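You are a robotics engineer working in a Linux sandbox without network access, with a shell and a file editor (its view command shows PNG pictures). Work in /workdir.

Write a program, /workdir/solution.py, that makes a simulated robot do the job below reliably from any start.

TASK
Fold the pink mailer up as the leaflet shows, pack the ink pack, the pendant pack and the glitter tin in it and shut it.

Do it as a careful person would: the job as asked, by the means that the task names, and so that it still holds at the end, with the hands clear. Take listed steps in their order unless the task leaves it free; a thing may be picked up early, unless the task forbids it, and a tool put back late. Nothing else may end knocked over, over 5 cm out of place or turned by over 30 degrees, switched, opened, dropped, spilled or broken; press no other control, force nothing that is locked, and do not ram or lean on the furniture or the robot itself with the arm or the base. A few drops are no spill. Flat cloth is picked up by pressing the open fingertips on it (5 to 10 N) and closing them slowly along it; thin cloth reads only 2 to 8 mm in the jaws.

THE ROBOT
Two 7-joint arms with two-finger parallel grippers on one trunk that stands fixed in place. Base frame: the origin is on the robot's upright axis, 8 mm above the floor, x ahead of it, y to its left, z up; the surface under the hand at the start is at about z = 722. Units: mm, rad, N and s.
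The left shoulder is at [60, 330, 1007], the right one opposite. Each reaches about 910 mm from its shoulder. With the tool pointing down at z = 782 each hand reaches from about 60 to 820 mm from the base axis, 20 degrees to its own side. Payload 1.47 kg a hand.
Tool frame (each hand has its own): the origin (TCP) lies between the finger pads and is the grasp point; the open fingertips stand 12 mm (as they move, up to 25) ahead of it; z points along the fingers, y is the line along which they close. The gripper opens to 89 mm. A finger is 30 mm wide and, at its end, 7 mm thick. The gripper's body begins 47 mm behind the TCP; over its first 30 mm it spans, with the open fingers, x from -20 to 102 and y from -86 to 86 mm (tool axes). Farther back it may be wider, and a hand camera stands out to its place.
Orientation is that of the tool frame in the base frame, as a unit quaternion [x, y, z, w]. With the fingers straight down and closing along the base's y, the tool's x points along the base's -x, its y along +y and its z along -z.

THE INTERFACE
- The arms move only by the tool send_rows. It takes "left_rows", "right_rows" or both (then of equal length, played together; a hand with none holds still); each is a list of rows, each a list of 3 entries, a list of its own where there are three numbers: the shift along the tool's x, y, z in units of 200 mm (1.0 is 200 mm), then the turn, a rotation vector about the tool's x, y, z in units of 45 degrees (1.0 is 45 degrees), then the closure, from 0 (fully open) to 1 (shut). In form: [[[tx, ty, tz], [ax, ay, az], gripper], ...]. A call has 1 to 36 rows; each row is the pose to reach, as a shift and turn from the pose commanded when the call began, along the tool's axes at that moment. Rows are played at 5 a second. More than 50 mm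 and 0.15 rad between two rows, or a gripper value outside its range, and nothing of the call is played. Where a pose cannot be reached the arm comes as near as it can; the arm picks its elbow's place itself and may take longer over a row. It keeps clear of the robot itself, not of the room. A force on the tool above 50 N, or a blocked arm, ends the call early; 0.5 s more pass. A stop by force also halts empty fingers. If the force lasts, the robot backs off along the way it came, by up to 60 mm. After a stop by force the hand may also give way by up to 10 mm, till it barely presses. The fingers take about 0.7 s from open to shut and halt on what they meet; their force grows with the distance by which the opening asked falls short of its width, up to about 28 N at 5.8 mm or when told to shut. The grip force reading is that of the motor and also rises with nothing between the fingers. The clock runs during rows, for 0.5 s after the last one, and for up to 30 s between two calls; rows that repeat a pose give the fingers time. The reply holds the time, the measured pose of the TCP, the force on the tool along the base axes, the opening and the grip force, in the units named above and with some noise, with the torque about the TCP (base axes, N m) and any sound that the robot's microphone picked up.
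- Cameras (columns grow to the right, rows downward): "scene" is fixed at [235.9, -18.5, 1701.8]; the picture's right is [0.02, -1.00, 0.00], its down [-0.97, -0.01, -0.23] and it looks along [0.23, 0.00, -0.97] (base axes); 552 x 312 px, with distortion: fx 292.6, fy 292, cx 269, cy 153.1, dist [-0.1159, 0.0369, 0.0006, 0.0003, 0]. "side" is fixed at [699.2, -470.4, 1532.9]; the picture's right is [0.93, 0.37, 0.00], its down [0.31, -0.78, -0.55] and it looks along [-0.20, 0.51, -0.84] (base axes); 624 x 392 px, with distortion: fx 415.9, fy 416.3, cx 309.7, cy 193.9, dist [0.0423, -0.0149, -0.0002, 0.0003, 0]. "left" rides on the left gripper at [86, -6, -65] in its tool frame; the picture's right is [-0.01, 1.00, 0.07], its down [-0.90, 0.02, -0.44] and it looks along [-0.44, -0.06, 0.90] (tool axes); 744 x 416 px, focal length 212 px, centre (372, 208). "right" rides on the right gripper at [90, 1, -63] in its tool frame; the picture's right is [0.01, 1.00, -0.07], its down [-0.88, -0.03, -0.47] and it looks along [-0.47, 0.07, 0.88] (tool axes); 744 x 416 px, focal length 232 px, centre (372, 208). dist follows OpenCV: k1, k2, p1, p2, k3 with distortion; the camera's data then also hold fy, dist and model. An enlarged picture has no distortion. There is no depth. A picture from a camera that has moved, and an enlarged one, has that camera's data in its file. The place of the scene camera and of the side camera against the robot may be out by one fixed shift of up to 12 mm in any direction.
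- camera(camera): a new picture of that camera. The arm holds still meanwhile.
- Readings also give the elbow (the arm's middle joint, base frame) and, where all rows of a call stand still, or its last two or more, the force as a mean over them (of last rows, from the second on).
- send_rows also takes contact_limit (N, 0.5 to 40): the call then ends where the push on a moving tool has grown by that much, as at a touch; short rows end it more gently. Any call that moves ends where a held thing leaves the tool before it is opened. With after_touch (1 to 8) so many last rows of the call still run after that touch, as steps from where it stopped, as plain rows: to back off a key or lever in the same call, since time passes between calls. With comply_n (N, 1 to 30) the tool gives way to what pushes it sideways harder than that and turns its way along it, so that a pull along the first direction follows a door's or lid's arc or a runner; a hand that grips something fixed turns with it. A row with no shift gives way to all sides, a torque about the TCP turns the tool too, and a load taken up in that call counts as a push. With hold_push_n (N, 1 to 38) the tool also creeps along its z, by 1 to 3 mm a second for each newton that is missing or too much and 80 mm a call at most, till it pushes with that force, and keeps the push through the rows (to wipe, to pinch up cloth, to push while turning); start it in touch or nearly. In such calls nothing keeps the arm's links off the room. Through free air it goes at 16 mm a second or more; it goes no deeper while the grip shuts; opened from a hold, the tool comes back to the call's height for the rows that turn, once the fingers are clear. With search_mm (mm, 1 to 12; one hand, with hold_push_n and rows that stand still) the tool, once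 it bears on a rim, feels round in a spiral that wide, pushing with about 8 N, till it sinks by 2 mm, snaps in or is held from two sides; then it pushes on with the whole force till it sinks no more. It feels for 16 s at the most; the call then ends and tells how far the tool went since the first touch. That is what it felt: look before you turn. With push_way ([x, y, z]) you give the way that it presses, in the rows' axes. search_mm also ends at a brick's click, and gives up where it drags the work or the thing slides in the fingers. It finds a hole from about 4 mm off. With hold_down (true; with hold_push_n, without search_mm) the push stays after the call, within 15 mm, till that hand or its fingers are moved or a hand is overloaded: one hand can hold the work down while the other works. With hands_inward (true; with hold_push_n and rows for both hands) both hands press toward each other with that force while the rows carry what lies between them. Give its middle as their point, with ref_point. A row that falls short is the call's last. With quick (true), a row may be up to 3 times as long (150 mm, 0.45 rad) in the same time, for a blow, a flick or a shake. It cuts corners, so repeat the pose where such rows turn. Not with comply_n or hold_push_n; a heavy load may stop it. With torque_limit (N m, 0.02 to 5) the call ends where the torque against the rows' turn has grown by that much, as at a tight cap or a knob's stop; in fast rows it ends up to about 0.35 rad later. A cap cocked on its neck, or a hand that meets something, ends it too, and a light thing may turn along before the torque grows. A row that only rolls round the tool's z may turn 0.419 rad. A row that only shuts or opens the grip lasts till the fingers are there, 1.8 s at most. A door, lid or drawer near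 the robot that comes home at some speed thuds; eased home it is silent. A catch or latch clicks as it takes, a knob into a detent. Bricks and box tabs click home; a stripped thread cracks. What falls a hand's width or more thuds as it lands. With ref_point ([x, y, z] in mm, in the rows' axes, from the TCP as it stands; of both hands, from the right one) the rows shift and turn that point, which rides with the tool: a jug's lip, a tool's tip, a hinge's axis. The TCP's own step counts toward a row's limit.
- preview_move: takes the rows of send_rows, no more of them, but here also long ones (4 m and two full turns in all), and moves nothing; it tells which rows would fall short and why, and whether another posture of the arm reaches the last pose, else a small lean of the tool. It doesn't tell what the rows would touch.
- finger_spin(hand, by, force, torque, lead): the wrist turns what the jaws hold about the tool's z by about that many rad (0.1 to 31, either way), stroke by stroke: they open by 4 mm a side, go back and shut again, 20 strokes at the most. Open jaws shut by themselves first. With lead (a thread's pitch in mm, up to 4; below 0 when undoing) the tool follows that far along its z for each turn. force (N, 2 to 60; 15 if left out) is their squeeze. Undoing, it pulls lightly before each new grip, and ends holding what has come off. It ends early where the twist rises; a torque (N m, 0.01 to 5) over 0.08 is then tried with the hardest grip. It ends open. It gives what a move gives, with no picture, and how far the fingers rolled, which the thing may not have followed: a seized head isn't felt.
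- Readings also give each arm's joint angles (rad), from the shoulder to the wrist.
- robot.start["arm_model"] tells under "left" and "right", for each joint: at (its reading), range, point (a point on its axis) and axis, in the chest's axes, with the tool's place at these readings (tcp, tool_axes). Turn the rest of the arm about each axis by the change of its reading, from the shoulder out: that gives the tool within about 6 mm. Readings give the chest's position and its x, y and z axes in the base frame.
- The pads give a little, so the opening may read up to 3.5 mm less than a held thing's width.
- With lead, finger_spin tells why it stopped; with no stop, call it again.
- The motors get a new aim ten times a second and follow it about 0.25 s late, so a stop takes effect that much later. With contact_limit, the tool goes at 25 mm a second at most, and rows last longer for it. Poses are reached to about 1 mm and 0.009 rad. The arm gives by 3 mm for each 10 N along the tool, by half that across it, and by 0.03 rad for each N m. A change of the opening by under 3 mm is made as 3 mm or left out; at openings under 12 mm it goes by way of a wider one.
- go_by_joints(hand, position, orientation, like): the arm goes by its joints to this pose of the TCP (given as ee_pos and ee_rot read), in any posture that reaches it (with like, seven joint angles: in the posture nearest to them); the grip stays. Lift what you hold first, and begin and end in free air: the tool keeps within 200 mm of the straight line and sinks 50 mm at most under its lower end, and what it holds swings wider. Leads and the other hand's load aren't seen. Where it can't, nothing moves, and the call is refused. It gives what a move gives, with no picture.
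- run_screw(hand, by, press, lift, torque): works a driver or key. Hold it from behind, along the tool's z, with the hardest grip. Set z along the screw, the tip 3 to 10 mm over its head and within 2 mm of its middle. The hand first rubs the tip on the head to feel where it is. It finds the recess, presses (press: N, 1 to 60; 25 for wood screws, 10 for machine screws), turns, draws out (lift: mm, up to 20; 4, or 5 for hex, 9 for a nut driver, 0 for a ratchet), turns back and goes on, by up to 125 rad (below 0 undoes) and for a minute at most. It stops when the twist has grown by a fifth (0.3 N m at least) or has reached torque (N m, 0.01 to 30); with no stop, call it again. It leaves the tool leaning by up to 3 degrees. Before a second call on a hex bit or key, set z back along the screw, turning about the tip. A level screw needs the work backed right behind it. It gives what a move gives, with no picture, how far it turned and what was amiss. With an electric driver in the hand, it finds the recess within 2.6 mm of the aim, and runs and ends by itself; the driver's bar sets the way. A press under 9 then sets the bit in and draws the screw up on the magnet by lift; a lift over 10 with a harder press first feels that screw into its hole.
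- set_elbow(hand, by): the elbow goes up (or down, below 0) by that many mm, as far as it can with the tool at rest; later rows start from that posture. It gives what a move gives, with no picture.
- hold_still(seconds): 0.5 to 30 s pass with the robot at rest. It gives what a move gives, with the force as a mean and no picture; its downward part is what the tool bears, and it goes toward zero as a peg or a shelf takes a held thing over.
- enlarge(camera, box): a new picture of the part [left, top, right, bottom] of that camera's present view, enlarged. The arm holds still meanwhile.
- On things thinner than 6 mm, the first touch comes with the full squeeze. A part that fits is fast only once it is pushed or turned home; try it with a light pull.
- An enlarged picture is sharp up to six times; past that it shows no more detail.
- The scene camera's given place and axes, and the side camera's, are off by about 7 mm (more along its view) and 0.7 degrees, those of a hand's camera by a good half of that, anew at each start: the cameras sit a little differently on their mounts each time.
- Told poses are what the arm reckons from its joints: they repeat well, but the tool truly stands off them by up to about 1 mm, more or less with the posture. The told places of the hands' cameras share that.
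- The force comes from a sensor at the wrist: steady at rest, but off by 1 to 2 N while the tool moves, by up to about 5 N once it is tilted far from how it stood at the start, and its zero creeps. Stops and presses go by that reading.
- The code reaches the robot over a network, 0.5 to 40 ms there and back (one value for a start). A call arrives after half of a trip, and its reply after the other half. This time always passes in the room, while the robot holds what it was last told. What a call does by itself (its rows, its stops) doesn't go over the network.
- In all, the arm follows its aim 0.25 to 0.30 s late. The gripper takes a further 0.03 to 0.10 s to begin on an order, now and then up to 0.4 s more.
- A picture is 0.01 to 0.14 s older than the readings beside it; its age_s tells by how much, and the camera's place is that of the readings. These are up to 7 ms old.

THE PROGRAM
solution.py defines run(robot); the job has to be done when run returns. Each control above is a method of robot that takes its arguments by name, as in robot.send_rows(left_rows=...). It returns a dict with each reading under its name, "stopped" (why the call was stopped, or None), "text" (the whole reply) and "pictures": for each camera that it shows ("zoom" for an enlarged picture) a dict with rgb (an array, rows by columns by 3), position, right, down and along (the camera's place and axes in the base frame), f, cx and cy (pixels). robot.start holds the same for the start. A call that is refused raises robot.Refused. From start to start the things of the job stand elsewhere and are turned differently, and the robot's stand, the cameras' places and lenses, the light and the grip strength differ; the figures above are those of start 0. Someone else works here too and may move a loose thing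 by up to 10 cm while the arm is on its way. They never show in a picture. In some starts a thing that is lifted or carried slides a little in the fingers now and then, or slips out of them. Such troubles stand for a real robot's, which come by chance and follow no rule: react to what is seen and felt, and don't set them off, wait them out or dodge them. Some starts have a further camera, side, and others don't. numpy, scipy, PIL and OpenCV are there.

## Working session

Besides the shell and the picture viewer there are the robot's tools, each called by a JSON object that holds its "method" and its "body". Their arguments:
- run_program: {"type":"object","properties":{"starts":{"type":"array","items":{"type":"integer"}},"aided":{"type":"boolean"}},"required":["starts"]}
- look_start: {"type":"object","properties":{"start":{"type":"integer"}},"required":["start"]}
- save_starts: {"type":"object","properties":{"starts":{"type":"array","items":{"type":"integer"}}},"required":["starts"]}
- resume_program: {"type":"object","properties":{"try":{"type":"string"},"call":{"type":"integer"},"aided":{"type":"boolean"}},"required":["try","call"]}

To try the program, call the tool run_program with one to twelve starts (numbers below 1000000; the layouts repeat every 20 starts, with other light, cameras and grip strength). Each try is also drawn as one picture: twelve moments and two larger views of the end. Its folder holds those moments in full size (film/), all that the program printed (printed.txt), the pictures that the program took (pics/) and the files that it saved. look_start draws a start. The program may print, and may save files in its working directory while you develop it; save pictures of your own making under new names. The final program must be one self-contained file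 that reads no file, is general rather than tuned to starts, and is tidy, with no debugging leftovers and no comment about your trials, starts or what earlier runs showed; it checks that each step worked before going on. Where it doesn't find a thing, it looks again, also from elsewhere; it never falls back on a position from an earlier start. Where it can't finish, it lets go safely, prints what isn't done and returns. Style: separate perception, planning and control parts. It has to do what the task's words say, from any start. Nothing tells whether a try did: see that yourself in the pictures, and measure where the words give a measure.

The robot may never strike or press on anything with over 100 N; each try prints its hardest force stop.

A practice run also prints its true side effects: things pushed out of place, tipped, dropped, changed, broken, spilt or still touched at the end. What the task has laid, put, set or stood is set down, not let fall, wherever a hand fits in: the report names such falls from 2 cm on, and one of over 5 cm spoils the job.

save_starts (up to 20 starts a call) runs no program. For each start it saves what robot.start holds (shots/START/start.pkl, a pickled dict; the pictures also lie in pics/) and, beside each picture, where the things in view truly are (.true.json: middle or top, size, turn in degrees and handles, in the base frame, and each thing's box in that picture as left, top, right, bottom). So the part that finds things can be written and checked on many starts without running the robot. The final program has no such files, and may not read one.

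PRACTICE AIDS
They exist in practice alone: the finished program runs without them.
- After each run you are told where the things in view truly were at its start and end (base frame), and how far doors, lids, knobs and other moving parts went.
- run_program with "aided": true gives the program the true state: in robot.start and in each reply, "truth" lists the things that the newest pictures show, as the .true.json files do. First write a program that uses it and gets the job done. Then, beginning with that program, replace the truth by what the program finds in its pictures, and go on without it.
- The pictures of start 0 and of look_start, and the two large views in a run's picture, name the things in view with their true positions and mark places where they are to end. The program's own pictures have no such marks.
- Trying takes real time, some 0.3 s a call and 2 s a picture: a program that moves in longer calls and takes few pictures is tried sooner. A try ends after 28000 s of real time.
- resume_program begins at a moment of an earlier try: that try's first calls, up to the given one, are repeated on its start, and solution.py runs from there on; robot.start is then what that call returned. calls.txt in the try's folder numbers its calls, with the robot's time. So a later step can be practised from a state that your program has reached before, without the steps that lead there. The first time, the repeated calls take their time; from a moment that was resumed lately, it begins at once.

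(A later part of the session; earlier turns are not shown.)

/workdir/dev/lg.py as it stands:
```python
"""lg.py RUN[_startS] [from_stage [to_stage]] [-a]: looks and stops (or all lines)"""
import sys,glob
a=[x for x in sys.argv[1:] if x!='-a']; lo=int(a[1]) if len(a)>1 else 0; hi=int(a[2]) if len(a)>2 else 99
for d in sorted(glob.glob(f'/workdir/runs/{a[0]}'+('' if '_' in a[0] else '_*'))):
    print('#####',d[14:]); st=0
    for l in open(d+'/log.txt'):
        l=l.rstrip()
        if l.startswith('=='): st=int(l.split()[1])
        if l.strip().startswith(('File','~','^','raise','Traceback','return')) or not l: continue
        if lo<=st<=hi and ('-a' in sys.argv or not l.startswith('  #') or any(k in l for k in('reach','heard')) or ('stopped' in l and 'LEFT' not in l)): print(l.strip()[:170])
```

```bash
cd /workdir; cat dev/sw.py | head -40; cd dev; python3 sw.py 049_start58 | tail -40; cd ..; tail -40 runs/049_start58/q.txt | cut -c1-200; grep CAL runs/049*/log.txt | cut -c1-250; grep "LOOK crease_side\|LOOK fold_" runs/049*/log.txt | cut -c1-220
```

```text
from arms import *
last=np.zeros(2)
for l in open(f'/workdir/runs/{sys.argv[1]}/q.txt'):
    w=l.split(); q=np.array(w[-14:],float); g=[segs(h,x)[1] for h,x in zip(HANDS,(q[:7],q[7:]))]; s=np.array([swivel(h,*x) for h,x in zip(HANDS,g)])
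    if abs(s-last).max()>15: print(w[0],w[1][:14],*s.round().astype(int),'q7',*np.degrees(q[[6,13]]).round().astype(int),end=' | '); last=s
3 find_blank 26 29 q7 21 -145 | 6 find_blank 15 -7 q7 -25 91 | 10 find_blank -26 -8 q7 13 136 | 15 survey 51 4 q7 -175 176 | 29 lift_front_edg 34 3 q7 -130 153 | 45 raise_front_wa 11 3 q7 -29 153 | 49 pin -33 1 q7 31 100 | 58 push_front_wal -12 -1 q7 38 115 | 90 leave_front_wa 6 -6 q7 57 140 | 94 raise_back_wal -16 -6 q7 34 140 | 116 fold_back_ear -5 39 q7 44 96 | 117 fold_back_ear -5 77 q7 44 36 | 123 fold_front_ear -5 50 q7 44 40 | 70 pin -2.546 -0.333 2.431 1.768 0.461 1.365 0.349 0.723 0.44 -0.147 2.192 1.019 0.442 1.897
71 pin -2.546 -0.333 2.431 1.768 0.463 1.365 0.349 0.716 0.436 -0.136 2.199 1.042 0.428 1.873
75 grip_front_wall -2.175 -0.07 2.499 2.566 0.593 0.714 0.803 0.716 0.436 -0.136 2.199 1.042 0.428 1.871
76 grip_front_wall -2.164 -0.122 2.499 2.51 0.644 0.735 0.773 0.716 0.436 -0.136 2.199 1.042 0.428 1.871
80 crease_back_wall -2.145 -0.096 2.468 2.204 0.398 1.117 1.084 0.716 0.436 -0.136 2.199 1.042 0.428 1.871
81 crease_back_wall -2.147 -0.101 2.468 2.201 0.4 1.126 1.082 0.73 0.41 -0.152 2.218 1.004 0.44 1.911
82 crease_back_wall -2.147 -0.099 2.468 2.201 0.4 1.124 1.082 0.745 0.356 -0.18 2.218 0.937 0.476 1.976
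83 crease_back_wall -2.147 -0.099 2.468 2.201 0.4 1.124 1.082 0.654 -0.892 0.103 2.911 0.201 0.82 2.438
84 crease_back_wall -2.211 -0.119 2.548 2.508 0.62 0.735 0.796 0.654 -0.89 0.098 2.909 0.204 0.822 2.435
88 slide_mailer -2.211 -0.119 2.548 2.508 0.62 0.737 0.794 0.654 -0.888 0.098 2.909 0.204 0.822 2.435
89 leave_front_wall -2.213 -0.119 2.545 2.512 0.621 0.744 0.789 0.654 -0.89 0.098 2.909 0.204 0.822 2.435
90 leave_front_wall -2.21 0.157 2.44 2.52 0.297 0.881 1.002 0.654 -0.89 0.098 2.909 0.204 0.82 2.435
94 raise_back_wall -2.51 -0.443 2.44 1.881 0.642 1.293 0.592 0.654 -0.89 0.098 2.909 0.204 0.82 2.435
95 pin -2.566 -0.665 2.531 1.916 0.826 1.11 0.438 0.654 -0.89 0.098 2.909 0.204 0.822 2.435
96 pin -2.56 -0.674 2.525 1.908 0.827 1.114 0.442 0.654 -0.89 0.098 2.909 0.204 0.822 2.435
97 pin -2.555 -0.667 2.522 1.922 0.833 1.1 0.435 0.654 -0.89 0.098 2.909 0.204 0.822 2.435
101 raise_back_wall -2.553 -0.667 2.522 1.923 0.834 1.098 0.435 0.944 0.466 -0.787 2.206 1.545 0.684 1.147
102 raise_back_wall -2.553 -0.667 2.52 1.923 0.834 1.1 0.433 1.044 0.361 -0.374 2.162 0.728 0.665 2.316
103 raise_back_wall -2.553 -0.668 2.52 1.923 0.834 1.1 0.433 1.051 0.379 -0.36 2.166 0.747 0.639 2.318
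104 raise_back_wall -2.552 -0.668 2.52 1.923 0.833 1.1 0.429 1.344 -0.002 -0.955 2.457 1.136 0.347 1.543
105 raise_back_wall -2.552 -0.668 2.52 1.922 0.834 1.101 0.429 0.709 -0.897 0.054 2.916 0.14 0.817 2.508
109 raise_back_wall -2.532 -0.637 2.496 1.937 0.82 1.124 0.445 0.712 -0.894 0.051 2.915 0.143 0.817 2.505
110 raise_back_wall -2.466 -0.435 2.396 1.902 0.656 1.274 0.586 0.712 -0.894 0.051 2.913 0.143 0.817 2.505
111 grip_front_wall -2.054 -0.073 2.372 2.569 0.604 0.728 0.773 0.71 -0.894 0.051 2.913 0.143 0.817 2.505
112 grip_front_wall -2.131 -0.124 2.463 2.505 0.627 0.75 0.77 0.71 -0.894 0.051 2.915 0.143 0.817 2.503
116 fold_back_ear -2.131 -0.126 2.463 2.503 0.625 0.752 0.766 2.594 -0.702 -1.948 2.913 0.497 -0.805 1.669
117 fold_back_ear -2.131 -0.126 2.463 2.505 0.632 0.749 0.766 3.06 -1.379 -1.691 1.993 1.408 -1.436 0.62
118 fold_back_ear -2.131 -0.126 2.463 2.505 0.634 0.749 0.763 2.758 -1.222 -1.838 2.789 0.754 -1.367 1.22
119 fold_back_ear -2.131 -0.126 2.461 2.505 0.634 0.75 0.763 2.616 -1.148 -1.257 2.56 1.758 -1.25 0.834
123 fold_front_ear -2.131 -0.126 2.461 2.505 0.634 0.749 0.763 3.061 -0.831 -1.543 2.264 2.0 -1.063 0.695
124 fold_front_ear -2.131 -0.126 2.461 2.503 0.634 0.749 0.764 3.06 -0.806 -1.552 2.262 2.019 -1.042 0.681
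125 fold_front_ear -2.131 -0.126 2.461 2.503 0.634 0.749 0.764 3.063 -0.806 -1.552 2.258 2.021 -1.045 0.679
126 fold_front_ear -2.131 -0.126 2.461 2.503 0.634 0.749 0.764 3.063 -0.806 -1.552 2.258 2.021 -1.045 0.679
127 fold_front_ear -2.131 -0.126 2.461 2.503 0.634 0.749 0.764 3.068 -0.808 -1.555 2.253 2.021 -1.047 0.679
128 fold_front_ear -2.129 -0.126 2.461 2.503 0.634 0.749 0.764 3.063 -0.883 -1.522 2.267 1.962 -1.105 0.719
129 fold_front_ear -2.129 -0.126 2.461 2.503 0.634 0.749 0.764 3.067 -0.864 -1.531 2.262 1.976 -1.089 0.71
130  -2.128 -0.126 2.459 2.505 0.634 0.749 0.763 3.067 -0.864 -1.531 2.262 1.976 -1.089 0.71
131  -2.119 0.155 2.335 2.403 0.253 0.995 1.023 3.067 -0.864 -1.531 2.262 1.976 -1.089 0.71
132  -2.119 0.154 2.335 2.403 0.255 0.995 1.023 3.067 -0.864 -1.531 2.262 1.976 -1.089 0.71
133  -2.119 0.154 2.335 2.403 0.255 0.995 1.023 2.883 -0.728 -1.257 2.136 2.265 -1.23 0.513
runs/049_start132/log.txt:  CAL 0.86 0.82 0.87 0.77 0.79 0.88 0.80 0.89 0.86
runs/049_start132/log.txt:  CAL 0.85 0.81 0.87 0.76 0.81 0.88 0.79 0.89 0.86
runs/049_start54/log.txt:  CAL 0.83 0.86 0.89 0.87 0.85 0.89 0.88 0.90 0.91
runs/049_start54/log.txt:  CAL 0.83 0.86 0.89 0.87 0.84 0.89 0.88 0.89 0.91
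runs/049_start56/log.txt:  CAL 0.82 0.73 0.84 0.84 0.80 0.85 0.91 0.85 0.86
runs/049_start56/log.txt:  CAL 0.82 0.74 0.84 0.84 0.80 0.85 0.90 0.85 0.86
runs/049_start58/log.txt:  CAL 0.84 0.68 0.91 0.86 0.84 0.92 0.86 0.88 0.91
runs/049_start58/log.txt:  CAL 0.85 0.68 0.91 0.87 0.81 0.92 0.84 0.87 0.91
runs/049_start132/log.txt:#117 LOOK fold_back_ear c0.88 405,118,735 -19.7 err -0.6,1.1 0.3 BW=61/60 RBE=85/83
runs/049_start132/log.txt:#124 LOOK fold_front_ear c0.89 405,118,735 -19.6 err -0.9,1.1 0.4 BW=60/60 RFE=89/88
runs/049_start132/log.txt:#142 LOOK fold_back_ear c0.87 407,118,735 -19.4 err -0.3,0.8 0.6 BW=58 LBE=85/84
runs/049_start132/log.txt:#149 LOOK fold_front_ear c0.86 407,117,735 -19.5 err -0.4,1.2 0.5 BW=57/57 LFE=90/88
runs/049_start132/log.txt:#163 LOOK crease_side c0.80 407,117,735 -14.7 err 0.1,1.4 0.3 BW=59/58 LOW=46/34 LWT=0/16
runs/049_start132/log.txt:#184 LOOK crease_side c0.86 409,120,735 -14.0 err -1.4,1.4 -0.0 BW=59/58 LOW=44/34 ROW=43/41
runs/049_start54/log.txt:#119 LOOK fold_back_ear c0.88 404,30,725 -5.5 err 0.0,1.0 -0.5 BW=60/59 RBE=84/83
runs/049_start54/log.txt:#126 LOOK fold_front_ear c0.88 405,30,725 -5.5 err 0.5,0.9 -0.5 BW=60/59 RFE=88/88
runs/049_start54/log.txt:#144 LOOK fold_back_ear c0.86 407,28,725 -5.6 err 0.0,0.3 0.4 BW=57 LBE=87/86
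runs/049_start54/log.txt:#151 LOOK fold_front_ear c0.88 406,29,725 -5.5 err 0.1,-0.3 -0.5 BW=57/56 LFE=88/86
runs/049_start54/log.txt:#160 LOOK crease_side c0.86 407,27,725 -5.7 err 1.3,0.1 0.3 BW=60/58 LOW=43/38
runs/049_start54/log.txt:#181 LOOK crease_side c0.86 410,27,725 -6.3 err 0.8,-0.3 -0.3 BW=60/58 LOW=44/38 ROW=42/41
runs/049_start56/log.txt:#119 LOOK fold_back_ear c0.87 382,-6,723 -0.2 err 0.2,-0.1 -0.2 BW=59/58 LBE=88/87
runs/049_start56/log.txt:#126 LOOK fold_front_ear c0.87 382,-7,723 -0.1 err 0.7,0.1 -0.1 BW=58/58 LFE=89/87
runs/049_start56/log.txt:#144 LOOK fold_back_ear c0.86 384,-6,723 -0.0 err 1.0,0.5 -0.0 BW=57 RBE=86/85
runs/049_start56/log.txt:#151 LOOK fold_front_ear c0.86 383,-5,723 -0.2 err 1.1,0.6 -0.2 BW=58/56 RFE=88/86
runs/049_start56/log.txt:#160 LOOK crease_side c0.84 384,-3,723 -0.1 err 0.5,1.0 -0.1 BW=58/57 ROW=42/40
runs/049_start56/log.txt:#181 LOOK crease_side c0.88 387,-5,723 -0.1 err 0.1,0.1 -0.1 BW=59/58 LOW=44/41
runs/049_start58/log.txt:#122 LOOK fold_back_ear c0.89 416,78,726 -35.7 err 0.6,0.9 0.3 BW=61/60 RBE=85/83
```

```bash
cd /workdir; cat dev/hooks.py; cat dev/kin.py | head -80
```

```text
# ---- dev hooks
import pickle, base64, traceback, time, inspect
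LOG=open('log.txt','w'); QLOG=open('q.txt','w')
def log(*a): print(*a,file=LOG,flush=True)
f1=lambda v: ','.join('%.1f'%a for a in v)
f0=lambda v: ','.join('%.0f'%a for a in v)
TRUE={'front wall':'front','back wall':'back','lid':'lid','tuck flap':'flap'}
for _h in HANDS: TRUE|={f'{_h} {a}':f'{_h} {b}' for a,b in(('front ear',)*2,('back ear',)*2,('outer wall','outer'),('wall top','ledge'),('inner wall','inner'),('lid wing','wing'))}
SH={v:''.join(w[0] for w in k.split()).upper() for k,v in TRUE.items()}
class Spy:
    def __init__(s,robot,n=0,start=None):
        s.r,s.n,s.T,s.Refused,s.D=robot,n,{},robot.Refused,[]; s.start=dict(robot.start); s.P=[]
        if start: s.start['pictures']={c:dict(p,rgb=np.zeros(p['rgb'],np.uint8)) for c,p in start.items()}
    def __getattr__(s,name):
        def call(**k):
            s.n+=1; r=getattr(s.r,name)(**k)
            if 'left_joint angles' in r: print(s.n,where(),*r['left_joint angles'],*r['right_joint angles'],file=QLOG,flush=True)
            if name=='send_rows': s.last=r
            for t in r.get('truth') or []: s.T[t['name'].replace('pink mailer ','')]=t
            return r
        return call
def where():
    return next((f.function for f in inspect.stack(0)[2:] if hasattr(Job,f.function) and f.function not in('both','look','insist')),'')
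def _play(self,hands,rows,options,es,_f=Rig.play):
    try: return _f(self,hands,rows,options,es)
    finally:
        r=self.robot.last; extra=[l for l in r['text'].split('\n') if not l.startswith(('time_s','left_','right_','chest','stopped in','left joints allow','right joints allow'))]
        st=r['stopped'] or ''; st='TOUCH' if 'as much as was asked' in st else st.replace('the held thing left the tool; the commanded pose is now the measured one','LEFT')[:120]
        for h,p in zip(hands,rows[-1]):
            e=h.reached.tip-h.to_own(p).tip
            log(f"  #{self.robot.n} {where()} {h.name[0]}",f0(h.reached.tip),*(['e',f1(e)] if abs(e).max()>1.5 else []),'F',f0(h.force),*(['gap',h.reading('finger_gap')] if .5<h.reading('finger_gap')<88 else []),*(['q7=%.0f'%np.degrees(h.reading('joint angles')[6]),'el',f0(h.reading('elbow'))] if abs(h.reading('joint angles')[6])>2.85 else []),*(['oF',f0(h.other.force)] if abs(h.other.force).max()>3 else []),st,' '.join(extra)[:200])
Rig.play=_play
def _view(self,name,points=None,_f=Job.view):
    v=_f(self,name,points); v.n=self.robot.n; return v
Job.view=_view
def report(job,tag):
    T=job.robot.T; m=job.mailer; out=[]
    if 'pink mailer' in T:
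        t=T['pink mailer']; out=['err',f1(-m.local(vec(*t['centre']))[:2]),'%.1f'%wrap(m.yaw-t['yaw']-90,180)]
    tr={TRUE[k]:t.get('now') for k,t in T.items() if k in TRUE}
    log(f'#{job.robot.n} LOOK {tag}',f0(m.origin),'%.1f'%m.yaw,*out,*[f"{SH[k]}={b:.0f}"+(f"/{tr[k]:.0f}" if tr.get(k) is not None else '') for k,b in m.bends.items() if k in SH and (k in job.exp or k=='back' and 30<b<85 or abs(b-(b if tr.get(k) is None else tr[k]))>(15 if 'ear' in k or 'ledge' in k else 5.5))])
def slim(v): return dict(cam=v.camera.name,n=v.n,parts=v.robot_parts,pic=dict(position=v.position,right=v.axes[:,0],down=v.axes[:,1],along=v.axes[:,2],f=v.f,cx=v.centre[0]+.5,cy=v.centre[1]+.5))
def _views(self,expected=None,_f=Job.views):
    self.vs=_f(self,expected); return self.vs
Job.views=_views
mstate=lambda m:(m.origin,m.yaw,dict(m.bends))
def _look(self,expected=None,*a,_f=Job.look,**k):
    self.robot.T.clear(); before=mstate(self.mailer); self.exp=expected or {}
    try: return _f(self,expected,*a,**k)
    finally:
        report(self,where()+' c%.2f'%confidence(self.vs,self.mailer))
        self.robot.D.append(dict(n=self.robot.n,where=where(),before=before,expected=self.exp,after=mstate(self.mailer),views=[slim(v) for v in self.vs],truth=dict(self.robot.T)))
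Job.look=_look
def _cal(views,m,hs,_f=calibrate):
    r=_f(views,m,hs); log('  CAL',*['%.2f'%confidence([v],r) for v in views]); return r
calibrate=_cal
def _spot(views,thing,middle,reach,cell,_f=spot_thing):
    view=views[0]; s=_f(views,thing,middle,reach,cell); t=SPY[0].T.get(thing.name)
    SPY[0].P.append(dict(views=[slim(v) for v in views],thing=thing.name,middle=middle,reach=reach,cell=cell,truth=t))
    log(f'  SPOT {view.n} {view.camera.name}{len(views)} {thing.name} {s.score:.2f}',*(['err',f1((s.foot-t['centre'])[:2]),'%.0f'%wrap(s.yaw-t['yaw'],thing.period)] if t else [f0(s.foot)])); return s
spot_thing=_spot; SPY=[]
def _stages(self,_f=Job.stages):
    def wrapped(i,name,fn):
        def go():
            log(f'== {i} {name} call {self.robot.n} t={self.rig.readings["time_s"]} first={self.first.name}')
            STATES[i]=dict(n=self.robot.n,m=mstate(self.mailer),first=self.first.name,cams={k:dict(vars(c)) for k,c in self.cameras.items()},aims={k:tuple(h.aim) for k,h in self.rig.hands.items()},
                readings={k:v for k,v in self.rig.readings.items() if k not in('pictures','truth','arm_model')},start={c:dict(p,rgb=p['rgb'].shape) for c,p in self.robot.start['pictures'].items()})
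            if i>=LAST: raise SystemExit
            try: fn()
            except Exception: log(traceback.format_exc()[-600:]); raise
            if i==0: self.exp={}; report(self,'survey'); log('  ',self.robot.T.get('pink mailer',{}).get('foot_top_z'),*[f1(c.error) for c in self.cameras.values()])
        return name,go
    if RESUME:
        S=RESUME; self.rig.frame=Mailer(*S['m']); self.first=self.rig.hands[S['first']]; self.second=self.first.other
        for k,c in S['cams'].items(): vars(self.cameras[k]).update(c)
        for k,a in S['aims'].items(): self.rig.hands[k].aim=Pose(*a)
    return [wrapped(i,*s) for i,s in enumerate(_f(self)) if i>=FIRST]
Job.stages=_stages
STATES={}
def run(robot,_f=run):
    global RESUME
    RESUME=RESUME and pickle.loads(base64.b64decode(RESUME))
    spy=Spy(robot,RESUME['n'],RESUME['start']) if RESUME else Spy(robot)
    SPY.append(spy)
    if RESUME: spy.start|=RESUME['readings']
    if RESUME: Rig.__init__=lambda self,robot,_f=Rig.__init__:(_f(self,robot),setattr(self,'readings',dict(robot.start)),robot.start.update({h+'_joint angles':[1,-.3,-.5,2.1,-.2,1.3,-2.6] for h in HANDS}))[0]
    try: _f(spy)
    except SystemExit: pass
    except Exception: log(traceback.format_exc()[-600:])
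    pickle.dump(spy.P,open('spots.pkl','wb')); pickle.dump((STATES,spy.D),open('data.pkl','wb'))
import numpy as np,pickle,json
from scipy.spatial.transform import Rotation as Rot
A=lambda *a: np.array(a,float); rad=np.radians
def rod(a,t):
    K=np.array([[0,-a[2],a[1]],[a[2],0,-a[0]],[-a[1],a[0],0]]); return np.eye(3)+np.sin(t)*K+(1-np.cos(t))*K@K
def rot(axis,deg):
    axis=np.array(axis,float); return rod(axis/np.linalg.norm(axis),rad(deg))
def frame(z,x):
    z=np.array(z,float); z/=np.linalg.norm(z); x=np.array(x,float); x=x-z*(x@z); x/=np.linalg.norm(x)
    return np.c_[x,np.cross(z,x),z]
def DN(deg): return frame([0,0,-1],[np.cos(rad(deg)),np.sin(rad(deg)),0])
class Arm:
    def __init__(s,start,h):
        m=start['arm_model'][h]; s.q0=A(*m['at']); s.lim=np.array(m['range']); s.P=np.array(m['point'])+start['chest position']; s.Ax=np.array(m['axis']); s.Ax/=np.linalg.norm(s.Ax,axis=1)[:,None]
        s.t=A(*m['tcp'])+start['chest position']; s.R=np.array(m['tool_axes']).T
    def fk(s,q):
        R=np.eye(3); t=np.zeros(3); P=[];X=[]
        for p,a,d in zip(s.P,s.Ax,q-s.q0):
            P.append(R@p+t); X.append(R@a); R=R@rod(a,d); t=P[-1]-R@p
        return R@s.t+t,R@s.R,np.array(P),np.array(X)
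    def ik(s,p,R,q,n=60,free7=False):
        q=q.copy()
        for i in range(n):
            t,Rt,P,X=s.fk(q); e=np.r_[(p-t)/300,Rot.from_matrix(R@Rt.T).as_rotvec()]
            err=np.linalg.norm(e)
            if err<1e-3: break
            J=np.r_[np.cross(X,t-P).T/300,X.T]
            q+=J.T@np.linalg.solve(J@J.T+1e-3*np.eye(6),e*min(1,.15/err))
            k=6 if free7 else 7
            q[:k]=np.clip(q,*s.lim.T)[:k]
        return q,err
def layouts():
    for i in range(20):
        st=pickle.load(open(f'/workdir/shots/{i}/start.pkl','rb'))
        m=[t for t in json.load(open(f'/workdir/shots/{i}/pics/000_scene.true.json'))['things'] if t['name']=='pink mailer'][0]
        yield i,st,A(*m['centre'][:2],m['foot_top_z'][0]),m['yaw']+90
```

```bash
cd /workdir; python3 dev/lg.py 049_start132 5 7 -a | cut -c1-170; cat /tmp/z.py | head -30
```

```text
##### 049_start132
== 5 raising the side walls call 149 t=199.0 first=right
#150 raise_side_walls l -10,240,190 F -0,-0,0 oF -0,2,6
#151 slide_mailer r -71,44,38 F 0,0,0 gap 3.1
#154 LOOK raise_side_walls c0.87 407,118,735 -14.9 err -0.3,1.7 0.1 BW=57/57
#155 crease_side l 15,295,89 F -0,-0,0
#156 crease_side r -72,50,55 F 0,0,0 gap 2.9
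#157 crease_side l 14,257,11 F -1,-0,0
#158 crease_side r -70,44,38 e 0.9,-1.4,1.8 F -0,0,4 gap 3.1
#159 crease_side l -21,107,114 F 0,1,0 oF -1,2,4
#160 crease_side l -10,240,190 F 0,0,-0 oF 0,0,4
#163 LOOK crease_side c0.80 407,117,735 -14.7 err 0.1,1.4 0.3 BW=59/58 LOW=46/34 LWT=0/16
#164 raise_side_walls l -60,170,140 F -0,-0,-0 oF 0,0,4
#165 leave_front_wall r -73,44,36 F 0,-0,0 gap 43.9
#166 leave_front_wall r -89,70,108 F -0,-0,0 gap 43.9
#169 LOOK leave_front_wall c0.82 408,117,735 -14.5 err -0.5,0.9 0.5 FW=70/70 BW=59 LOW=44/34
#170 raise_side_walls r -9,240,190 F -0,0,0 gap 43.9
#171 grip_front_wall l -89,45,38 F -0,-0,-0 gap 43.7
#172 grip_front_wall l -70,45,39 e 1.1,-0.3,3.0 F -5,-0,12 gap 3.1
#175 LOOK grip_front_wall c0.88 408,118,735 -14.3 err -1.2,0.8 0.7 FW=91/90 BW=58/58 LOW=44/34
#176 crease_side r 15,295,90 F 0,-0,-0 oF -4,-1,10
#177 crease_side l -70,49,56 F -1,-0,-0 gap 2.9
#178 crease_side r 13,255,10 F -0,-1,-0
#179 crease_side l -70,45,39 e 1.0,0.3,2.7 F -3,2,11 gap 3.1
#180 crease_side r -20,107,114 F 0,1,0 oF -3,1,10
#181 crease_side r -10,240,191 F 0,0,-0 oF -2,1,10
#184 LOOK crease_side c0.86 409,120,735 -14.0 err -1.4,1.4 -0.0 BW=59/58 LOW=44/34 ROW=43/41
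== 6 locking the first side wall call 184 t=248.1 first=right
#185 leave_front_wall l -74,44,36 F -0,-0,-0 gap 43.9
#186 leave_front_wall l -88,69,107 F 0,-0,-0 gap 43.9
#189 LOOK leave_front_wall c0.85 410,119,735 -14.1 err -0.8,1.2 -0.1 FW=70/70 BW=59 LOW=41/34
#190 lock_first_side l 0,112,72 F 0,-1,0
#191 lock_first_side l 1,112,59 e 1.1,-0.3,2.0 F -0,0,5 gap 65.3
#192 lock_first_side l 1,112,54 e 0.6,-0.2,-3.2 F -1,-0,5 gap 68.9
#195 LOOK lock_first_side c0.88 410,119,735 -14.2 err -0.3,0.7 -0.2 FW=88/88 BW=80/79
#196 start_roll r 10,233,45 F 0,-1,1 oF -4,0,10
#197 start_roll r -21,118,114 F -0,1,0 oF -4,0,11
#198 start_roll r -15,90,82 F 1,0,2 gap 68.1 oF -2,-0,10
#199 lock_first_side l -2,112,45 e -0.0,-0.0,-15.9 F -0,-0,5 gap 69.7
#200 finish_roll r -21,103,23 e 0.9,-4.7,4.6 F 1,-5,9 gap 25.2 oF -1,-0,6
#201 pinch_side_wall r -22,109,23 F 1,-6,6 gap 22.4 oF -1,-1,7
#202 pinch_side_wall r -22,102,18 e -0.5,5.6,-5.0 F -1,1,0 gap 36.4 oF -0,-1,7
#203 pinch_side_wall r -22,110,24 F 0,1,-1 gap 9.6 oF -0,0,6
#204 finish_roll r -22,109,25 F 0,0,0 gap 13.5 oF -0,0,6
#205 finish_roll r -3,110,26 F 0,0,0 gap 13.5 oF -0,0,6
#206 finish_roll r -3,110,26 F -0,1,0 gap 9.6 oF -1,0,6  heard: click, click
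#207 finish_roll r -3,110,15 e -0.4,-0.3,9.8 F -2,4,21 gap 9.9 oF -0,0,6
#208 finish_roll r -3,110,26 F 0,0,0 gap 34.8 oF -1,0,6
#211 LOOK finish_roll c0.53 411,117,735 -14.7 err -1.1,-1.2 0.3
#212 grip_side_wall r -16,110,35 F 0,-2,0 gap 9.6 oF -1,-0,6
#213 lock_first_side l -5,114,65 e -0.6,0.0,-2.7 F -0,0,-0 gap 65.3 stopped in row 3 (left hand): LEFT
#214 lock_first_side l -4,114,68 F -0,-0,-0 gap 65.3
#215 lock_first_side l -5,113,76 F -0,-0,-0 gap 65.3
#216 lock_first_side l -11,240,190 F -0,-0,-1
== 7 locking the second side wall call 216 t=298.2 first=right
#219 LOOK lock_second_side c0.79 411,118,735 -14.3 err -1.3,1.3 -0.3 FW=90/89 BW=88/88
#220 start_roll l 10,245,11 F -0,-0,-0
#221 start_roll l -20,118,115 F -0,1,-0
#222 start_roll l -14,90,82 F -1,1,2 gap 68.4
#223 finish_roll l -23,103,22 e -0.8,-4.6,3.9 F -0,-6,8 gap 25.2 oF -0,-3,0
#224 pinch_side_wall l -24,109,23 e -1.9,0.0,-0.8 F -1,-5,4 gap 15.1 oF -1,-5,0
#225 pinch_side_wall l -22,102,19 e -0.3,5.0,-4.4 F -0,0,-0 gap 35.9
#226 pinch_side_wall l -21,109,23 F -1,-1,-2 gap 9.1
#227 finish_roll l -22,110,25 F 0,-0,-0 gap 12.5
#228 finish_roll l -3,109,26 F -0,-0,-0 gap 12.5
#229 finish_roll l -3,110,26 F -1,-2,-1 gap 9.9
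#230 finish_roll l -3,109,15 e 0.2,-0.7,9.9 F -0,-1,3 gap 9.9 TOUCH heard: click, click
#231 finish_roll l -3,111,25 F -0,0,-0 gap 34.8
#234 LOOK finish_roll c0.74 413,119,735 -14.1 err -0.1,2.6 -0.1
#235 lock_second_side r -16,109,34 F 0,0,0 gap 34.8
#235 lock_second_side l -16,110,34 F -0,-0,-0 gap 34.8
#236 lock_second_side r -9,240,191 F 0,0,-0 gap 34.8
#236 lock_second_side l -10,240,190 F 0,-0,0 gap 34.8
#239 LOOK lock_second_side c0.76 411,117,735 -14.3 err -1.4,0.5 -0.3 LOW=89/90 ROW=90/90
exec(open('/workdir/dev/lib.py').read())
rows=[]
for d in sorted(glob.glob('/workdir/runs/04[136]_*')):
    try: r=Run(d.split('/')[-1])
    except Exception as e: continue
    T={}; k=0
    for l in r.L:
        P=dict(T); T|=tb(l)
        if l['where']=='crease_side':
            h=list(l['expected'])[0].split()[0]; g=lambda T,n:T.get(f'{h} {n}',np.nan); k+=1
            rows.append((g(P,'front ear'),f"{d[14:]} {k}{h[0]} FE {g(P,'front ear'):.0f}(est {l['before'][2][h+' front ear']:.0f})>{g(T,'front ear'):.0f} BE {g(P,'back ear'):.0f}>{g(T,'back ear'):.0f} FW {P.get('front',0):.0f} OW {g(T,'outer'):.0f} WT {g(T,'ledge'):.0f}"))
    if '56' in d:
        for l in r.L[14:32]: print(l['n'],l['where'],{k[6:]:round(v) for k,v in tb(l).items() if k.startswith('right') and 'wing' not in k})
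for _,s in sorted(rows): print(s)
```

```bash
cd /workdir; cat src/10_model.py src/20_perception.py
```

```text
# ======================================================================== models

CARD = 3.0                   # thickness; the creases lie at half of it
FLOOR_U, FLOOR_V = 71.4, 113.3
WALL = 68.0                  # from crease to crease
RIM = WALL + CARD / 2        # height of the upper creases
EAR_V, WING_V = 110.0, 102.3
LID, LEDGE = 140.0, 6.6
PINK = (0.27, 0.085)         # red and blue against green, as logarithms


class Panel:
    """A flat convex piece of the blank that is creased to its parent."""

    def __init__(self, parent, pivot, axis, outline, creased):
        self.parent, self.pivot, self.axis = parent, vec(*pivot, CARD / 2), axis
        self.outline = np.array(outline, float)
        along = np.roll(self.outline, -1, 0) - self.outline
        outward = along[:, ::-1] * (1, -1) / np.linalg.norm(along, axis=1)[:, None]
        outward *= np.sign(((self.outline - self.outline.mean(0)) * outward).sum(1))[:, None]
        self.normals = np.vstack([W, -W, raised(outward, 0)])
        self.offsets = np.r_[CARD, 0, (outward * self.outline).sum(1)]
        self.is_cut = np.array([False, False] + [i not in creased for i in range(len(along))])
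        marks = []
        for corner, edge, normal in zip(self.outline, along, outward):
            length = np.linalg.norm(edge)
            count = int(length / 7)
            marks += [(*(corner + edge * (i + 0.5) / count), face, *(edge / length), 0, *normal, 0)
                      for i in range(count) for face in (0, CARD)]
        self.marks = np.reshape(marks, (-1, 3, 3))     # point, direction of its edge, outward

    def distance(self, points):
        """A lower bound of the points' distances from the panel, in the panel's frame."""
        return (points @ self.normals.T - self.offsets).max(1)


def make_panels():
    back, top = FLOOR_U + WALL, FLOOR_V + WALL
    tuck, inner = back + LID, top + LEDGE
    corner = [(tuck + 37.6 + 24 * sin(a), 74.3 + 24 * cos(a)) for a in (0, 30, 60, 90)]
    flap = [(tuck, -98.3), (tuck, 98.3)] + corner + [(u, -v) for u, v in corner[::-1]]
    ear = [(74, EAR_V), (137, EAR_V), (134, 153), (121, 177), (78, 177)]
    wing = [(274, WING_V), (141, WING_V), (150, 124), (165, 139), (183, 151), (200, 160.8), (251, 160.8)]
    panels = {
        "floor": Panel(None, (0, 0), W, rectangle(-FLOOR_U, FLOOR_U, -FLOOR_V, FLOOR_V), (0, 1, 2, 3)),
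        "front": Panel("floor", (-FLOOR_U, 0), V, rectangle(-139, -FLOOR_U, -EAR_V, EAR_V), (0, 1, 2)),
        "back": Panel("floor", (FLOOR_U, 0), -V, rectangle(FLOOR_U, back, -EAR_V, EAR_V), (0, 1, 2, 3)),
        "lid": Panel("back", (back, 0), -V, rectangle(back, tuck, -WING_V, WING_V), (0, 1, 2, 3)),
        "flap": Panel("lid", (tuck, 0), -V, flap, (0,)),
    }
    for hand, side in SIDE.items():
        for name, parent, v, outline, creased in (
                ("front ear", "front", EAR_V, np.multiply(ear, (-1, 1)), (0,)),
                ("back ear", "back", EAR_V, ear, (0,)),
                ("outer", "floor", FLOOR_V, rectangle(-71.8, 71.8, FLOOR_V, top), (0, 2)),
                ("ledge", hand + " outer", top, rectangle(-68.7, 68.7, top, inner), (0, 2)),
                ("inner", hand + " ledge", inner, [(-68.5, inner), (68.5, inner), (65.7, 254), (-65.7, 254)], (0,)),
                ("wing", "lid", WING_V, wing, (0,))):
            panels[f"{hand} {name}"] = Panel(parent, (0, side * v), side * U, np.multiply(outline, (1, side)), creased)
        wall = panels[hand + " inner"]
        wall.marks = wall.marks[abs(abs(wall.marks[:, 0, 0]) - 38) > 17]     # the tabs stand out here
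    return panels


PANELS = make_panels()
NOTHING, FACE, CUT = range(3)


class Mailer:
    """Where the mailer stands and how far each of its creases is bent."""

    def __init__(self, origin, yaw, bends=None):
        self.origin, self.yaw, self.axes = np.array(origin, float), yaw, turn(W, yaw)
        self.bends = dict.fromkeys(PANELS, 0.0) | (bends or {})

    def bent(self, bends):
        return Mailer(self.origin, self.yaw, self.bends | bends)

    def world(self, points):
        return self.origin + np.asarray(points) @ self.axes.T

    def local(self, points):
        return (points - self.origin) @ self.axes

    def contains(self, point):
        return bool((abs(self.local(point))[:2] < (FLOOR_U, FLOOR_V)).all())

    def frames(self):
        """For each panel the rotation and shift from the flat blank to the base frame."""
        frames = {None: (self.axes, self.origin)}
        for name, panel in PANELS.items():
            axes, shift = frames[panel.parent]
            bend = turn(panel.axis, self.bends[name])
            frames[name] = (axes @ bend, shift + axes @ (panel.pivot - bend @ panel.pivot))
        del frames[None]
        return frames

    def outlines(self):
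        return [raised(PANELS[name].outline, CARD / 2) @ axes.T + shift
                for name, (axes, shift) in self.frames().items()]

    def distance(self, points):
        return np.min([PANELS[name].distance((points - shift) @ axes)
                       for name, (axes, shift) in self.frames().items()], axis=0)

    def cast(self, eye, rays):
        """What each ray from the eye meets first, and after how many of its lengths."""
        depth, kind = np.full(len(rays), np.inf), np.full(len(rays), NOTHING)
        for name, (axes, shift) in self.frames().items():
            panel = PANELS[name]
            normals = panel.normals @ axes.T
            slope = normals @ rays.T + 1e-12
            meet = (panel.offsets - normals @ (eye - shift))[:, None] / slope
            entries = np.where(slope < 0, meet, -np.inf)
            entry = entries.max(0)
            hit = (entry > 0) & (entry < np.where(slope > 0, meet, np.inf).min(0)) & (entry < depth)
            depth[hit] = entry[hit]
            kind[hit] = np.where(panel.is_cut[entries[:, hit].argmax(0)], CUT, FACE)
        return kind, depth


# The face is what stands out from the table in a picture: length, width, corner radius and depth.
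# The tint is the colour of its print, and period the turn after which it looks the same.
Thing = namedtuple("Thing", "name length width face tint period")
THINGS = (Thing("ink pack", 77, 46.5, (77, 46.5, 1, 17), (0.12, 0.35), 180),
          Thing("pendant pack", 51.5, 51.5, (51.5, 51.5, 1, 17), (-0.33, 0.05), 90),
          Thing("glitter tin", 47.5, 47.5, (39, 39, 19.5, 0), (0.17, -0.45), 15))
THING_HEIGHT = 17.0

OPEN = 89.0                  # the jaws' full opening
TIP = 25.0                   # from the TCP to the shut fingertips
FINGER = 15.5                # half a finger's width
WRIST = (76, 272)            # from the shut fingertips to the wrist: across and along the tool
ARM = 625                    # from the shoulder to the wrist, nearly stretched


def setback(gap):
    """How far the fingertips draw back as the jaws open."""
    return 54.4 - np.sqrt(55 ** 2 - (gap / 2 - 8.5) ** 2)


def hand_blocks(gap):
    """The hand as blocks (x0, x1, y0, y1, z0, z1) in tool axes, from the shut fingertips."""
    half, z = gap / 2, -setback(gap)
    blocks = [(-21, 21, -32, 32, -100, -72), (-36, 36, -52, 52, -175, -100), (-57, -30, -22, 22, -143, -105),
              (30, 80, -7, 7, -125, -108), (72, 112, -20, 20, -125, -86), (-42, 42, -42, 42, -300, -175)]
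    finger = [(FINGER, half, half + 7, z - 12, z), (FINGER, half, half + 14, z - 40, z - 12),
              (FINGER, half + 2, half + 26, z - 54, z - 40), (FINGER, half + 8, half + 34, z - 68, z - 54),
              (11, 30, 52 + 0.8 * half, -115, -60 - 0.6 * half)]
    return blocks + [(-x, x, side * y0, side * y1, z0, z1) for x, y0, y1, z0, z1 in finger for side in (1, -1)]


def block_points(block, spacing=1000):
    grid = np.meshgrid(*(steps(low, high, spacing) for low, high in np.reshape(block, (3, 2))))
    return np.stack(grid, -1).reshape(-1, 3)
# ======================================================================== perception

class Camera:
    """What has been learnt about one camera: the error of its told place, and its colours."""

    def __init__(self, name):
        self.name = name
        self.error = np.zeros(6)
        self.spread = vec(4, 4, 10, 0.5, 0.5, 0.5) * (1 if name in HANDS else 2.5)
        self.grey = self.unmix = None


def chroma(rgb):
    """Red and blue against green, whatever the brightness."""
    level = np.log(rgb + 8)
    return level[..., ::2] - level[..., 1:2]


class View:
    """One undistorted picture."""

    def __init__(self, camera, picture, robot_parts=()):
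        self.camera = camera
        self.rgb = np.asarray(picture["rgb"], np.float32)
        self.position = vec(*picture["position"])
        self.axes = np.c_[picture["right"], picture["down"], picture["along"]]
        self.f, self.centre = picture["f"], vec(picture["cx"], picture["cy"]) - 0.5
        self.robot_parts, self.clear = robot_parts, None
        self.blot_out_robot()

    def place(self, error=None):
        error = self.camera.error if error is None else error
        return (self.position + self.axes @ error[:3],
                self.axes @ Rotation.from_rotvec(error[3:], degrees=True).as_matrix())

    def project(self, points, error=None):
        """The points' pixels and depths."""
        eye, axes = self.place(error)
        seen = (points - eye) @ axes
        return self.centre + self.f * seen[..., :2] / np.maximum(seen[..., 2:], 5), seen[..., 2]

    def rays(self, pixels):
        return raised((pixels - self.centre) / self.f, 1) @ self.place()[1].T

    def blot_out_robot(self):
        self.clear = self.rgb.copy()
        for part in self.robot_parts:
            pixels, depth = self.project(part)
            if depth.max() > 25:
                cv2.fillConvexPoly(self.clear, cv2.convexHull(np.int32(np.round(pixels.clip(-9000, 9000)))), (np.nan,) * 3)

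    def colours(self, pixels):
        """The colours at these pixels; not a number off the picture and on the robot."""
        return cv2.remap(self.clear, np.float32(pixels), None, cv2.INTER_LINEAR, borderValue=(np.nan,) * 3)

    def shares(self, rgb):
        """How much of the card's colour and of the table's there is in each colour."""
        shares = (chroma(rgb) - self.camera.grey) @ self.camera.unmix
        return shares[..., 0], shares[..., 1]

    def clutter(self, points):
        """The share of the points behind which something else than the table shows."""
        return np.mean(self.shares(self.colours(self.project(points[None])[0]))[1] < 0.5)


class Plan:
    """A grid on a level plane, to look at pictures from straight above."""

    def __init__(self, middle, reach, cell):
        self.cell, self.corner = cell, middle - vec(reach, reach, 0)
        count = int(2 * reach / cell) + 1
        columns, rows = np.meshgrid(np.arange(count), np.arange(count))
        self.points = self.corner + cell * np.dstack([columns, rows, 0 * rows])

    def colours(self, view):
        return view.colours(view.project(self.points)[0])

    def shadow(self, view, outlines):
        """A mask of the cells that these outlines hide from the view's camera."""
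        eye, mask = view.place()[0], np.zeros(self.points.shape[:2], np.uint8)
        for outline in outlines:
            drop = np.maximum(eye[2] - outline[:, 2:], 10)
            cells = (eye + (outline - eye) * (eye[2] - self.corner[2]) / drop - self.corner)[:, :2] / self.cell
            cv2.fillConvexPoly(mask, np.int32(np.round(cells * 8)), 1, shift=3)
        return mask


def grown(mask, cells):
    return cv2.dilate(np.uint8(mask), cv2.getStructuringElement(cv2.MORPH_ELLIPSE, (2 * cells + 1,) * 2)) > 0


def sweep_for_mailer(view, mailer, reach, yaws):
    """The place within reach at which the mailer's outline best matches what is pink in the view."""
    cell, half = 5, 400
    plan = Plan(mailer.origin, reach + half, cell)
    pink = chroma(plan.colours(view)).sum(-1)
    pink = np.float32(np.nan_to_num(pink - np.nanmedian(pink)).clip(-0.3, 0.5))
    stencil, found = Plan(mailer.origin, half, cell), []
    for yaw in yaws:
        inside = stencil.shadow(view, Mailer(mailer.origin, yaw, mailer.bends).outlines()) > 0
        around = grown(inside, 4) & ~inside
        match = cv2.matchTemplate(pink, np.float32(inside / inside.sum() - around / around.sum()), cv2.TM_CCORR)
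        _, score, _, best = cv2.minMaxLoc(match)
        found.append((score, Mailer(mailer.origin + vec(*best, 0) * cell - vec(reach, reach, 0), yaw, mailer.bends)))
    return max(found, key=lambda entry: entry[0])


def learn_colours(views, mailer):
    """Takes the colours of card and table from views of the blank. Each camera has its own cast."""
    plan = Plan(mailer.world((100, 0, 0)), 330, 4)
    by_lid, table = mailer.local(plan.points)[..., 0] > FLOOR_U, []
    for view in views:
        tints, inside = chroma(plan.colours(view)), plan.shadow(view, mailer.outlines()) > 0
        shown = ~np.isnan(tints[..., 0])
        card = tints[shown & ~grown(~inside, 4)]
        if len(card) < 100:
            raise Trouble(f"the {view.camera.name} camera doesn't show the blank")
        view.camera.grey = np.median(card, axis=0) - PINK
        table.append(tints[shown & by_lid & grown(inside, 12) & ~grown(inside, 4)] - view.camera.grey)
    for view in views:
        view.camera.unmix = np.linalg.pinv([PINK, np.median(np.vstack(table), axis=0)], 0.08)


Borders = namedtuple("Borders", "panel point pixel normal scale faint")


def borders(view, mailer, names=PANELS):
    """The points at which the view should show a panel end; before more card such a border is faint."""
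    frames, order = mailer.frames(), list(PANELS)
    panel = np.concatenate([np.full(len(PANELS[name].marks), order.index(name)) for name in names])
    point = np.vstack([PANELS[name].marks[:, 0] for name in names])
    marks = np.vstack([PANELS[name].marks @ frames[name][0].T + np.outer(U, frames[name][1]) for name in names])
    pixel, depth = view.project(marks[:, 0])
    along = view.project(marks[:, 0] + marks[:, 1])[0] - pixel
    outward = view.project(marks[:, 0] + marks[:, 2])[0] - pixel
    normal = along[:, ::-1] * (1, -1) / (np.linalg.norm(along, axis=1)[:, None] + 1e-9)
    normal *= np.sign((normal * outward).sum(1))[:, None]
    keep = np.flatnonzero((depth > 30) & (pixel > 2).all(1) & (pixel < vec(*view.rgb.shape[1::-1]) - 3).all(1))
    offsets = (-2.5, -0.05, 0.5, 2, 1 + 4 * view.f / depth[keep, None])
    aside = np.vstack([pixel[keep] + normal[keep] * offset for offset in offsets])
    kind, reach = (np.reshape(values, (5, -1)) for values in mailer.cast(view.place()[0], view.rays(aside)))
    plain = (kind[2:4] == CUT).all(0) | (kind[2:] != FACE).all(0)
    shown = (kind[:2] == FACE).all(0) & (abs(reach[1] - depth[keep]) < 2.5) & (plain | (reach[3] > depth[keep] + 12))
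    keep = keep[shown]
    return Borders(panel[keep], point[keep], pixel[keep], normal[keep], view.f / depth[keep], ~plain[shown])


def falls(rows):
    """How much each row falls at each place: over a wide span, and with the stress on a narrow one."""
    wide = (rows[:, :-4] + rows[:, 1:-3] - rows[:, 3:-1] - rows[:, 4:]) / 2
    return np.array([wide, rows[:, 1:-3] - rows[:, 3:-1] + wide / 2])


def border_misses(view, expected, reach):
    """How many pixels out from each expected border the panel does end.

    It is infinite where no end lies within reach (mm), and not a number where the view is blocked.
    """
    if not len(expected.pixel):
        return np.zeros(0)
    limit = np.clip(reach * expected.scale, 2.5, 40)
    offsets = np.arange(-int(limit.max()) - 4, int(limit.max()) + 5)
    lines = expected.pixel[:, None] + offsets[:, None] * expected.normal[:, None]
    along = (expected.normal[:, ::-1] * (1, -1) * np.clip(expected.scale, 0.6, 3)[:, None])[:, None]
    strips = view.colours(np.hstack([lines + along * shift for shift in (-3, -1.5, 0, 1.5, 3)]))
    strips = strips.reshape(len(lines), 5, -1, 3).mean(1)
    card, table = view.shares(strips)
    middle = len(offsets) // 2
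    in_view = (card + table)[:, middle - 4:middle + 5].max(1) > 0.45
    fall, sharp = falls(card.clip(0, 1.3)) + abs(falls(3 * np.log(strips.mean(-1) + 8))) * expected.faint[:, None]
    before, here, after = sharp[:, :-2], sharp[:, 1:-1], sharp[:, 2:]
    places = offsets[3:-3] + (after - before) / (2 * np.maximum(2 * here - before - after, 1e-6))
    peaks = (here >= before) & (here > after) & (fall[:, 1:-1] > 0.4) & (abs(places) < limit[:, None])
    places = np.where(peaks, places, np.inf)
    misses = places[np.arange(len(places)), abs(places).argmin(1)]
    return np.where(in_view, misses, np.nan)


def agreement(views, mailer, names=PANELS, slack=2.0):
    """How many of the expected borders the views bear out, and how many they don't."""
    found = missing = 0.0
    for view in views:
        expected = borders(view, mailer, names)
        misses = border_misses(view, expected, 2 * slack) / np.maximum(slack * expected.scale, 1.2)
        fits = np.exp(-misses[~np.isnan(misses)] ** 2 / 2)
        found, missing = found + fits.sum(), missing + (1 - fits).sum()
    return found, missing


def carried_by(crease):
    """The panels that a crease moves."""
    names = [crease]
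    for name, panel in PANELS.items():
        if panel.parent in names:
            names.append(name)
    return names


def scan_crease(views, mailer, crease, angles):
    """The mailer with that crease at the angle which the views bear out best."""
    def merit(angle):
        found, missing = agreement(views, mailer.bent({crease: angle}), carried_by(crease), 3.0)
        return found - 0.4 * missing - 0.02 * abs(angle - mailer.bends[crease])
    return mailer.bent({crease: max(angles, key=merit)})


def fit_mailer(views, prior, reaches, names=PANELS, creases=(), cameras=(), height_spread=0.05):
    """Adjusts the mailer's place, these creases and these cameras' errors to the named panels' borders."""
    spread = np.concatenate([(15, 15, height_spread, 5), np.full(len(creases), 3.0)]
                            + [camera.spread for camera in cameras])
    values = np.concatenate([np.zeros(4 + len(creases))] + [camera.error for camera in cameras])

    def unpack(values):
        bends = {name: prior.bends[name] + change for name, change in zip(creases, values[4:])}
        return (Mailer(prior.origin + values[:3], prior.yaw + values[3], prior.bends | bends),
                dict(zip(cameras, values[4 + len(creases):].reshape(-1, 6))))

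    def residuals(values):
        mailer, errors = unpack(values)
        axes, shifts = map(np.array, zip(*mailer.frames().values()))
        parts = []
        for view, seen in matches:
            points = np.einsum("nij,nj->ni", axes[seen.panel], seen.point) + shifts[seen.panel]
            miss = ((view.project(points, errors.get(view.camera))[0] - seen.pixel) * seen.normal).sum(1)
            parts.append(miss / np.hypot(0.5, 0.6 * seen.scale))
        return np.concatenate(parts)

    for reach in reaches:
        matches = []
        for view in views:
            expected = borders(view, unpack(values)[0], names)
            misses = border_misses(view, expected, reach)
            seen = Borders(*(field[np.isfinite(misses)] for field in expected))
            matches.append((view, seen._replace(pixel=seen.pixel + seen.normal * misses[np.isfinite(misses), None])))
        start, nudges = residuals(values), 0.01 * np.eye(len(values))
        slopes = np.array([residuals(values + nudge) - start for nudge in nudges]).T / 0.01
        change = np.zeros(len(values))
        for width in (reach / 2, reach / 3, reach / 4, reach / 4, reach / 4):
            weighted = slopes.T * 0.25 / (1 + ((start + slopes @ change) / max(width, 1)) ** 2)
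            change = np.linalg.solve(weighted @ slopes + np.diag(spread ** -2.0), -weighted @ start - values / spread ** 2)
        values = values + change
        for camera, error in unpack(values)[1].items():
            camera.error = error
    return unpack(values)[0]


def calibrate(views, mailer, height_spread):
    """Finds the flat blank and, with it as their target, the errors of the cameras."""
    cameras = list(dict.fromkeys(view.camera for view in views))
    for reaches in ((30, 20, 12, 7), (4, 2.5, 2.5)):
        mailer = fit_mailer(views, mailer, reaches, cameras=cameras, height_spread=height_spread)
        for view in views:
            view.blot_out_robot()
    return mailer


def track(views, before, expected, locked):
    """Follows the mailer through a step that should have left some creases at the expected angles."""
    changed = {name for crease in expected for name in carried_by(crease)}
    mailer = fit_mailer(views, before.bent(expected), (18, 10, 5), [name for name in PANELS if name not in changed])
    for crease in (name for name in PANELS if name in expected):
        low, high = sorted((before.bends[crease], expected[crease]))
        mailer = scan_crease(views, mailer, crease, steps(max(low - 15, min(low, 0)), high + 20, 3))
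    loose = {name for crease in PANELS if mailer.bends[crease] > 8 for name in carried_by(crease)} - locked
    return fit_mailer(views, mailer, (8, 5, 3, 2.5), creases=[name for name in PANELS if name in loose])


def confidence(views, mailer):
    found, missing = agreement(views, mailer)
    return found / (found + missing + 10)


Sighting = namedtuple("Sighting", "score foot yaw")
SURE = 0.45                  # the least score of a sighting that is believed


def match_thing(view, thing, middle, reach, cell):
    """For each cell within reach of middle: how well the thing lying there fits the view, and at which turn."""
    length, width, corner, depth = thing.face
    top, bottom = (Plan(middle + W * height, reach + 60, cell) for height in (THING_HEIGHT, THING_HEIGHT - depth))
    card, table = view.shares(np.array([top.colours(view), bottom.colours(view)]))
    ground = np.minimum(card + table, 2 + 2.5 * table).max(0)
    solid = np.float32(np.nan_to_num((0.8 - ground) / 0.5, nan=0.5).clip(0, 1))
    tint = np.nan_to_num(chroma(top.colours(view)) - view.camera.grey)
    strength = tint @ thing.tint / np.dot(thing.tint, thing.tint)
    tinted = np.float32((strength > 0.4) & (tint @ thing.tint > 0.85 * np.linalg.norm(tint, axis=-1) * np.hypot(*thing.tint)))
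    grid, blur, scores = Plan(np.zeros(3), 60, cell).points, 1.5 + cell, []
    yaws = np.arange(0, thing.period if corner < 10 else 1, 3 * cell)
    for yaw in yaws:
        beyond = abs(grid @ turn(W, yaw))[..., :2] - (length / 2 - corner, width / 2 - corner)
        outside = np.linalg.norm(beyond.clip(0), axis=-1) + beyond.max(-1).clip(None, 0) - corner
        band = abs(outside) * np.exp(-(outside / blur) ** 2 / 2)
        parts = (band * (outside < 0), band * (outside > 0), outside < 5)
        within, around, printed = (cv2.matchTemplate(image, np.float32(part / part.sum()), cv2.TM_CCORR)
                                   for image, part in zip((solid, solid, tinted), parts))
        scores.append((within - around) * (printed / 0.12).clip(0, 1))
    return np.max(scores, axis=0), yaws[np.argmax(scores, axis=0)]


def spot_thing(views, thing, middle, reach, cell):
    """The best match for a thing on middle's level. Of several views, two from different places must agree on it."""
    scores, yaws = map(np.array, zip(*(match_thing(view, thing, middle, reach, cell) for view in views)))
    if len(views) > 1:
        nearby = [cv2.dilate(score, np.ones((7, 7))) for score in scores]
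        agreed = np.max([np.minimum(nearby[i], nearby[k]) for i, k in combinations(range(len(views)), 2)
                         if np.linalg.norm(views[i].position - views[k].position) > 60], axis=0)
        scores = np.minimum(scores, agreed + scores / 20)
    best = _, row, column = np.unravel_index(scores.argmax(), scores.shape)
    return Sighting(scores[best], middle + vec(column, row, 0) * cell - vec(reach, reach, 0), yaws[best])
```

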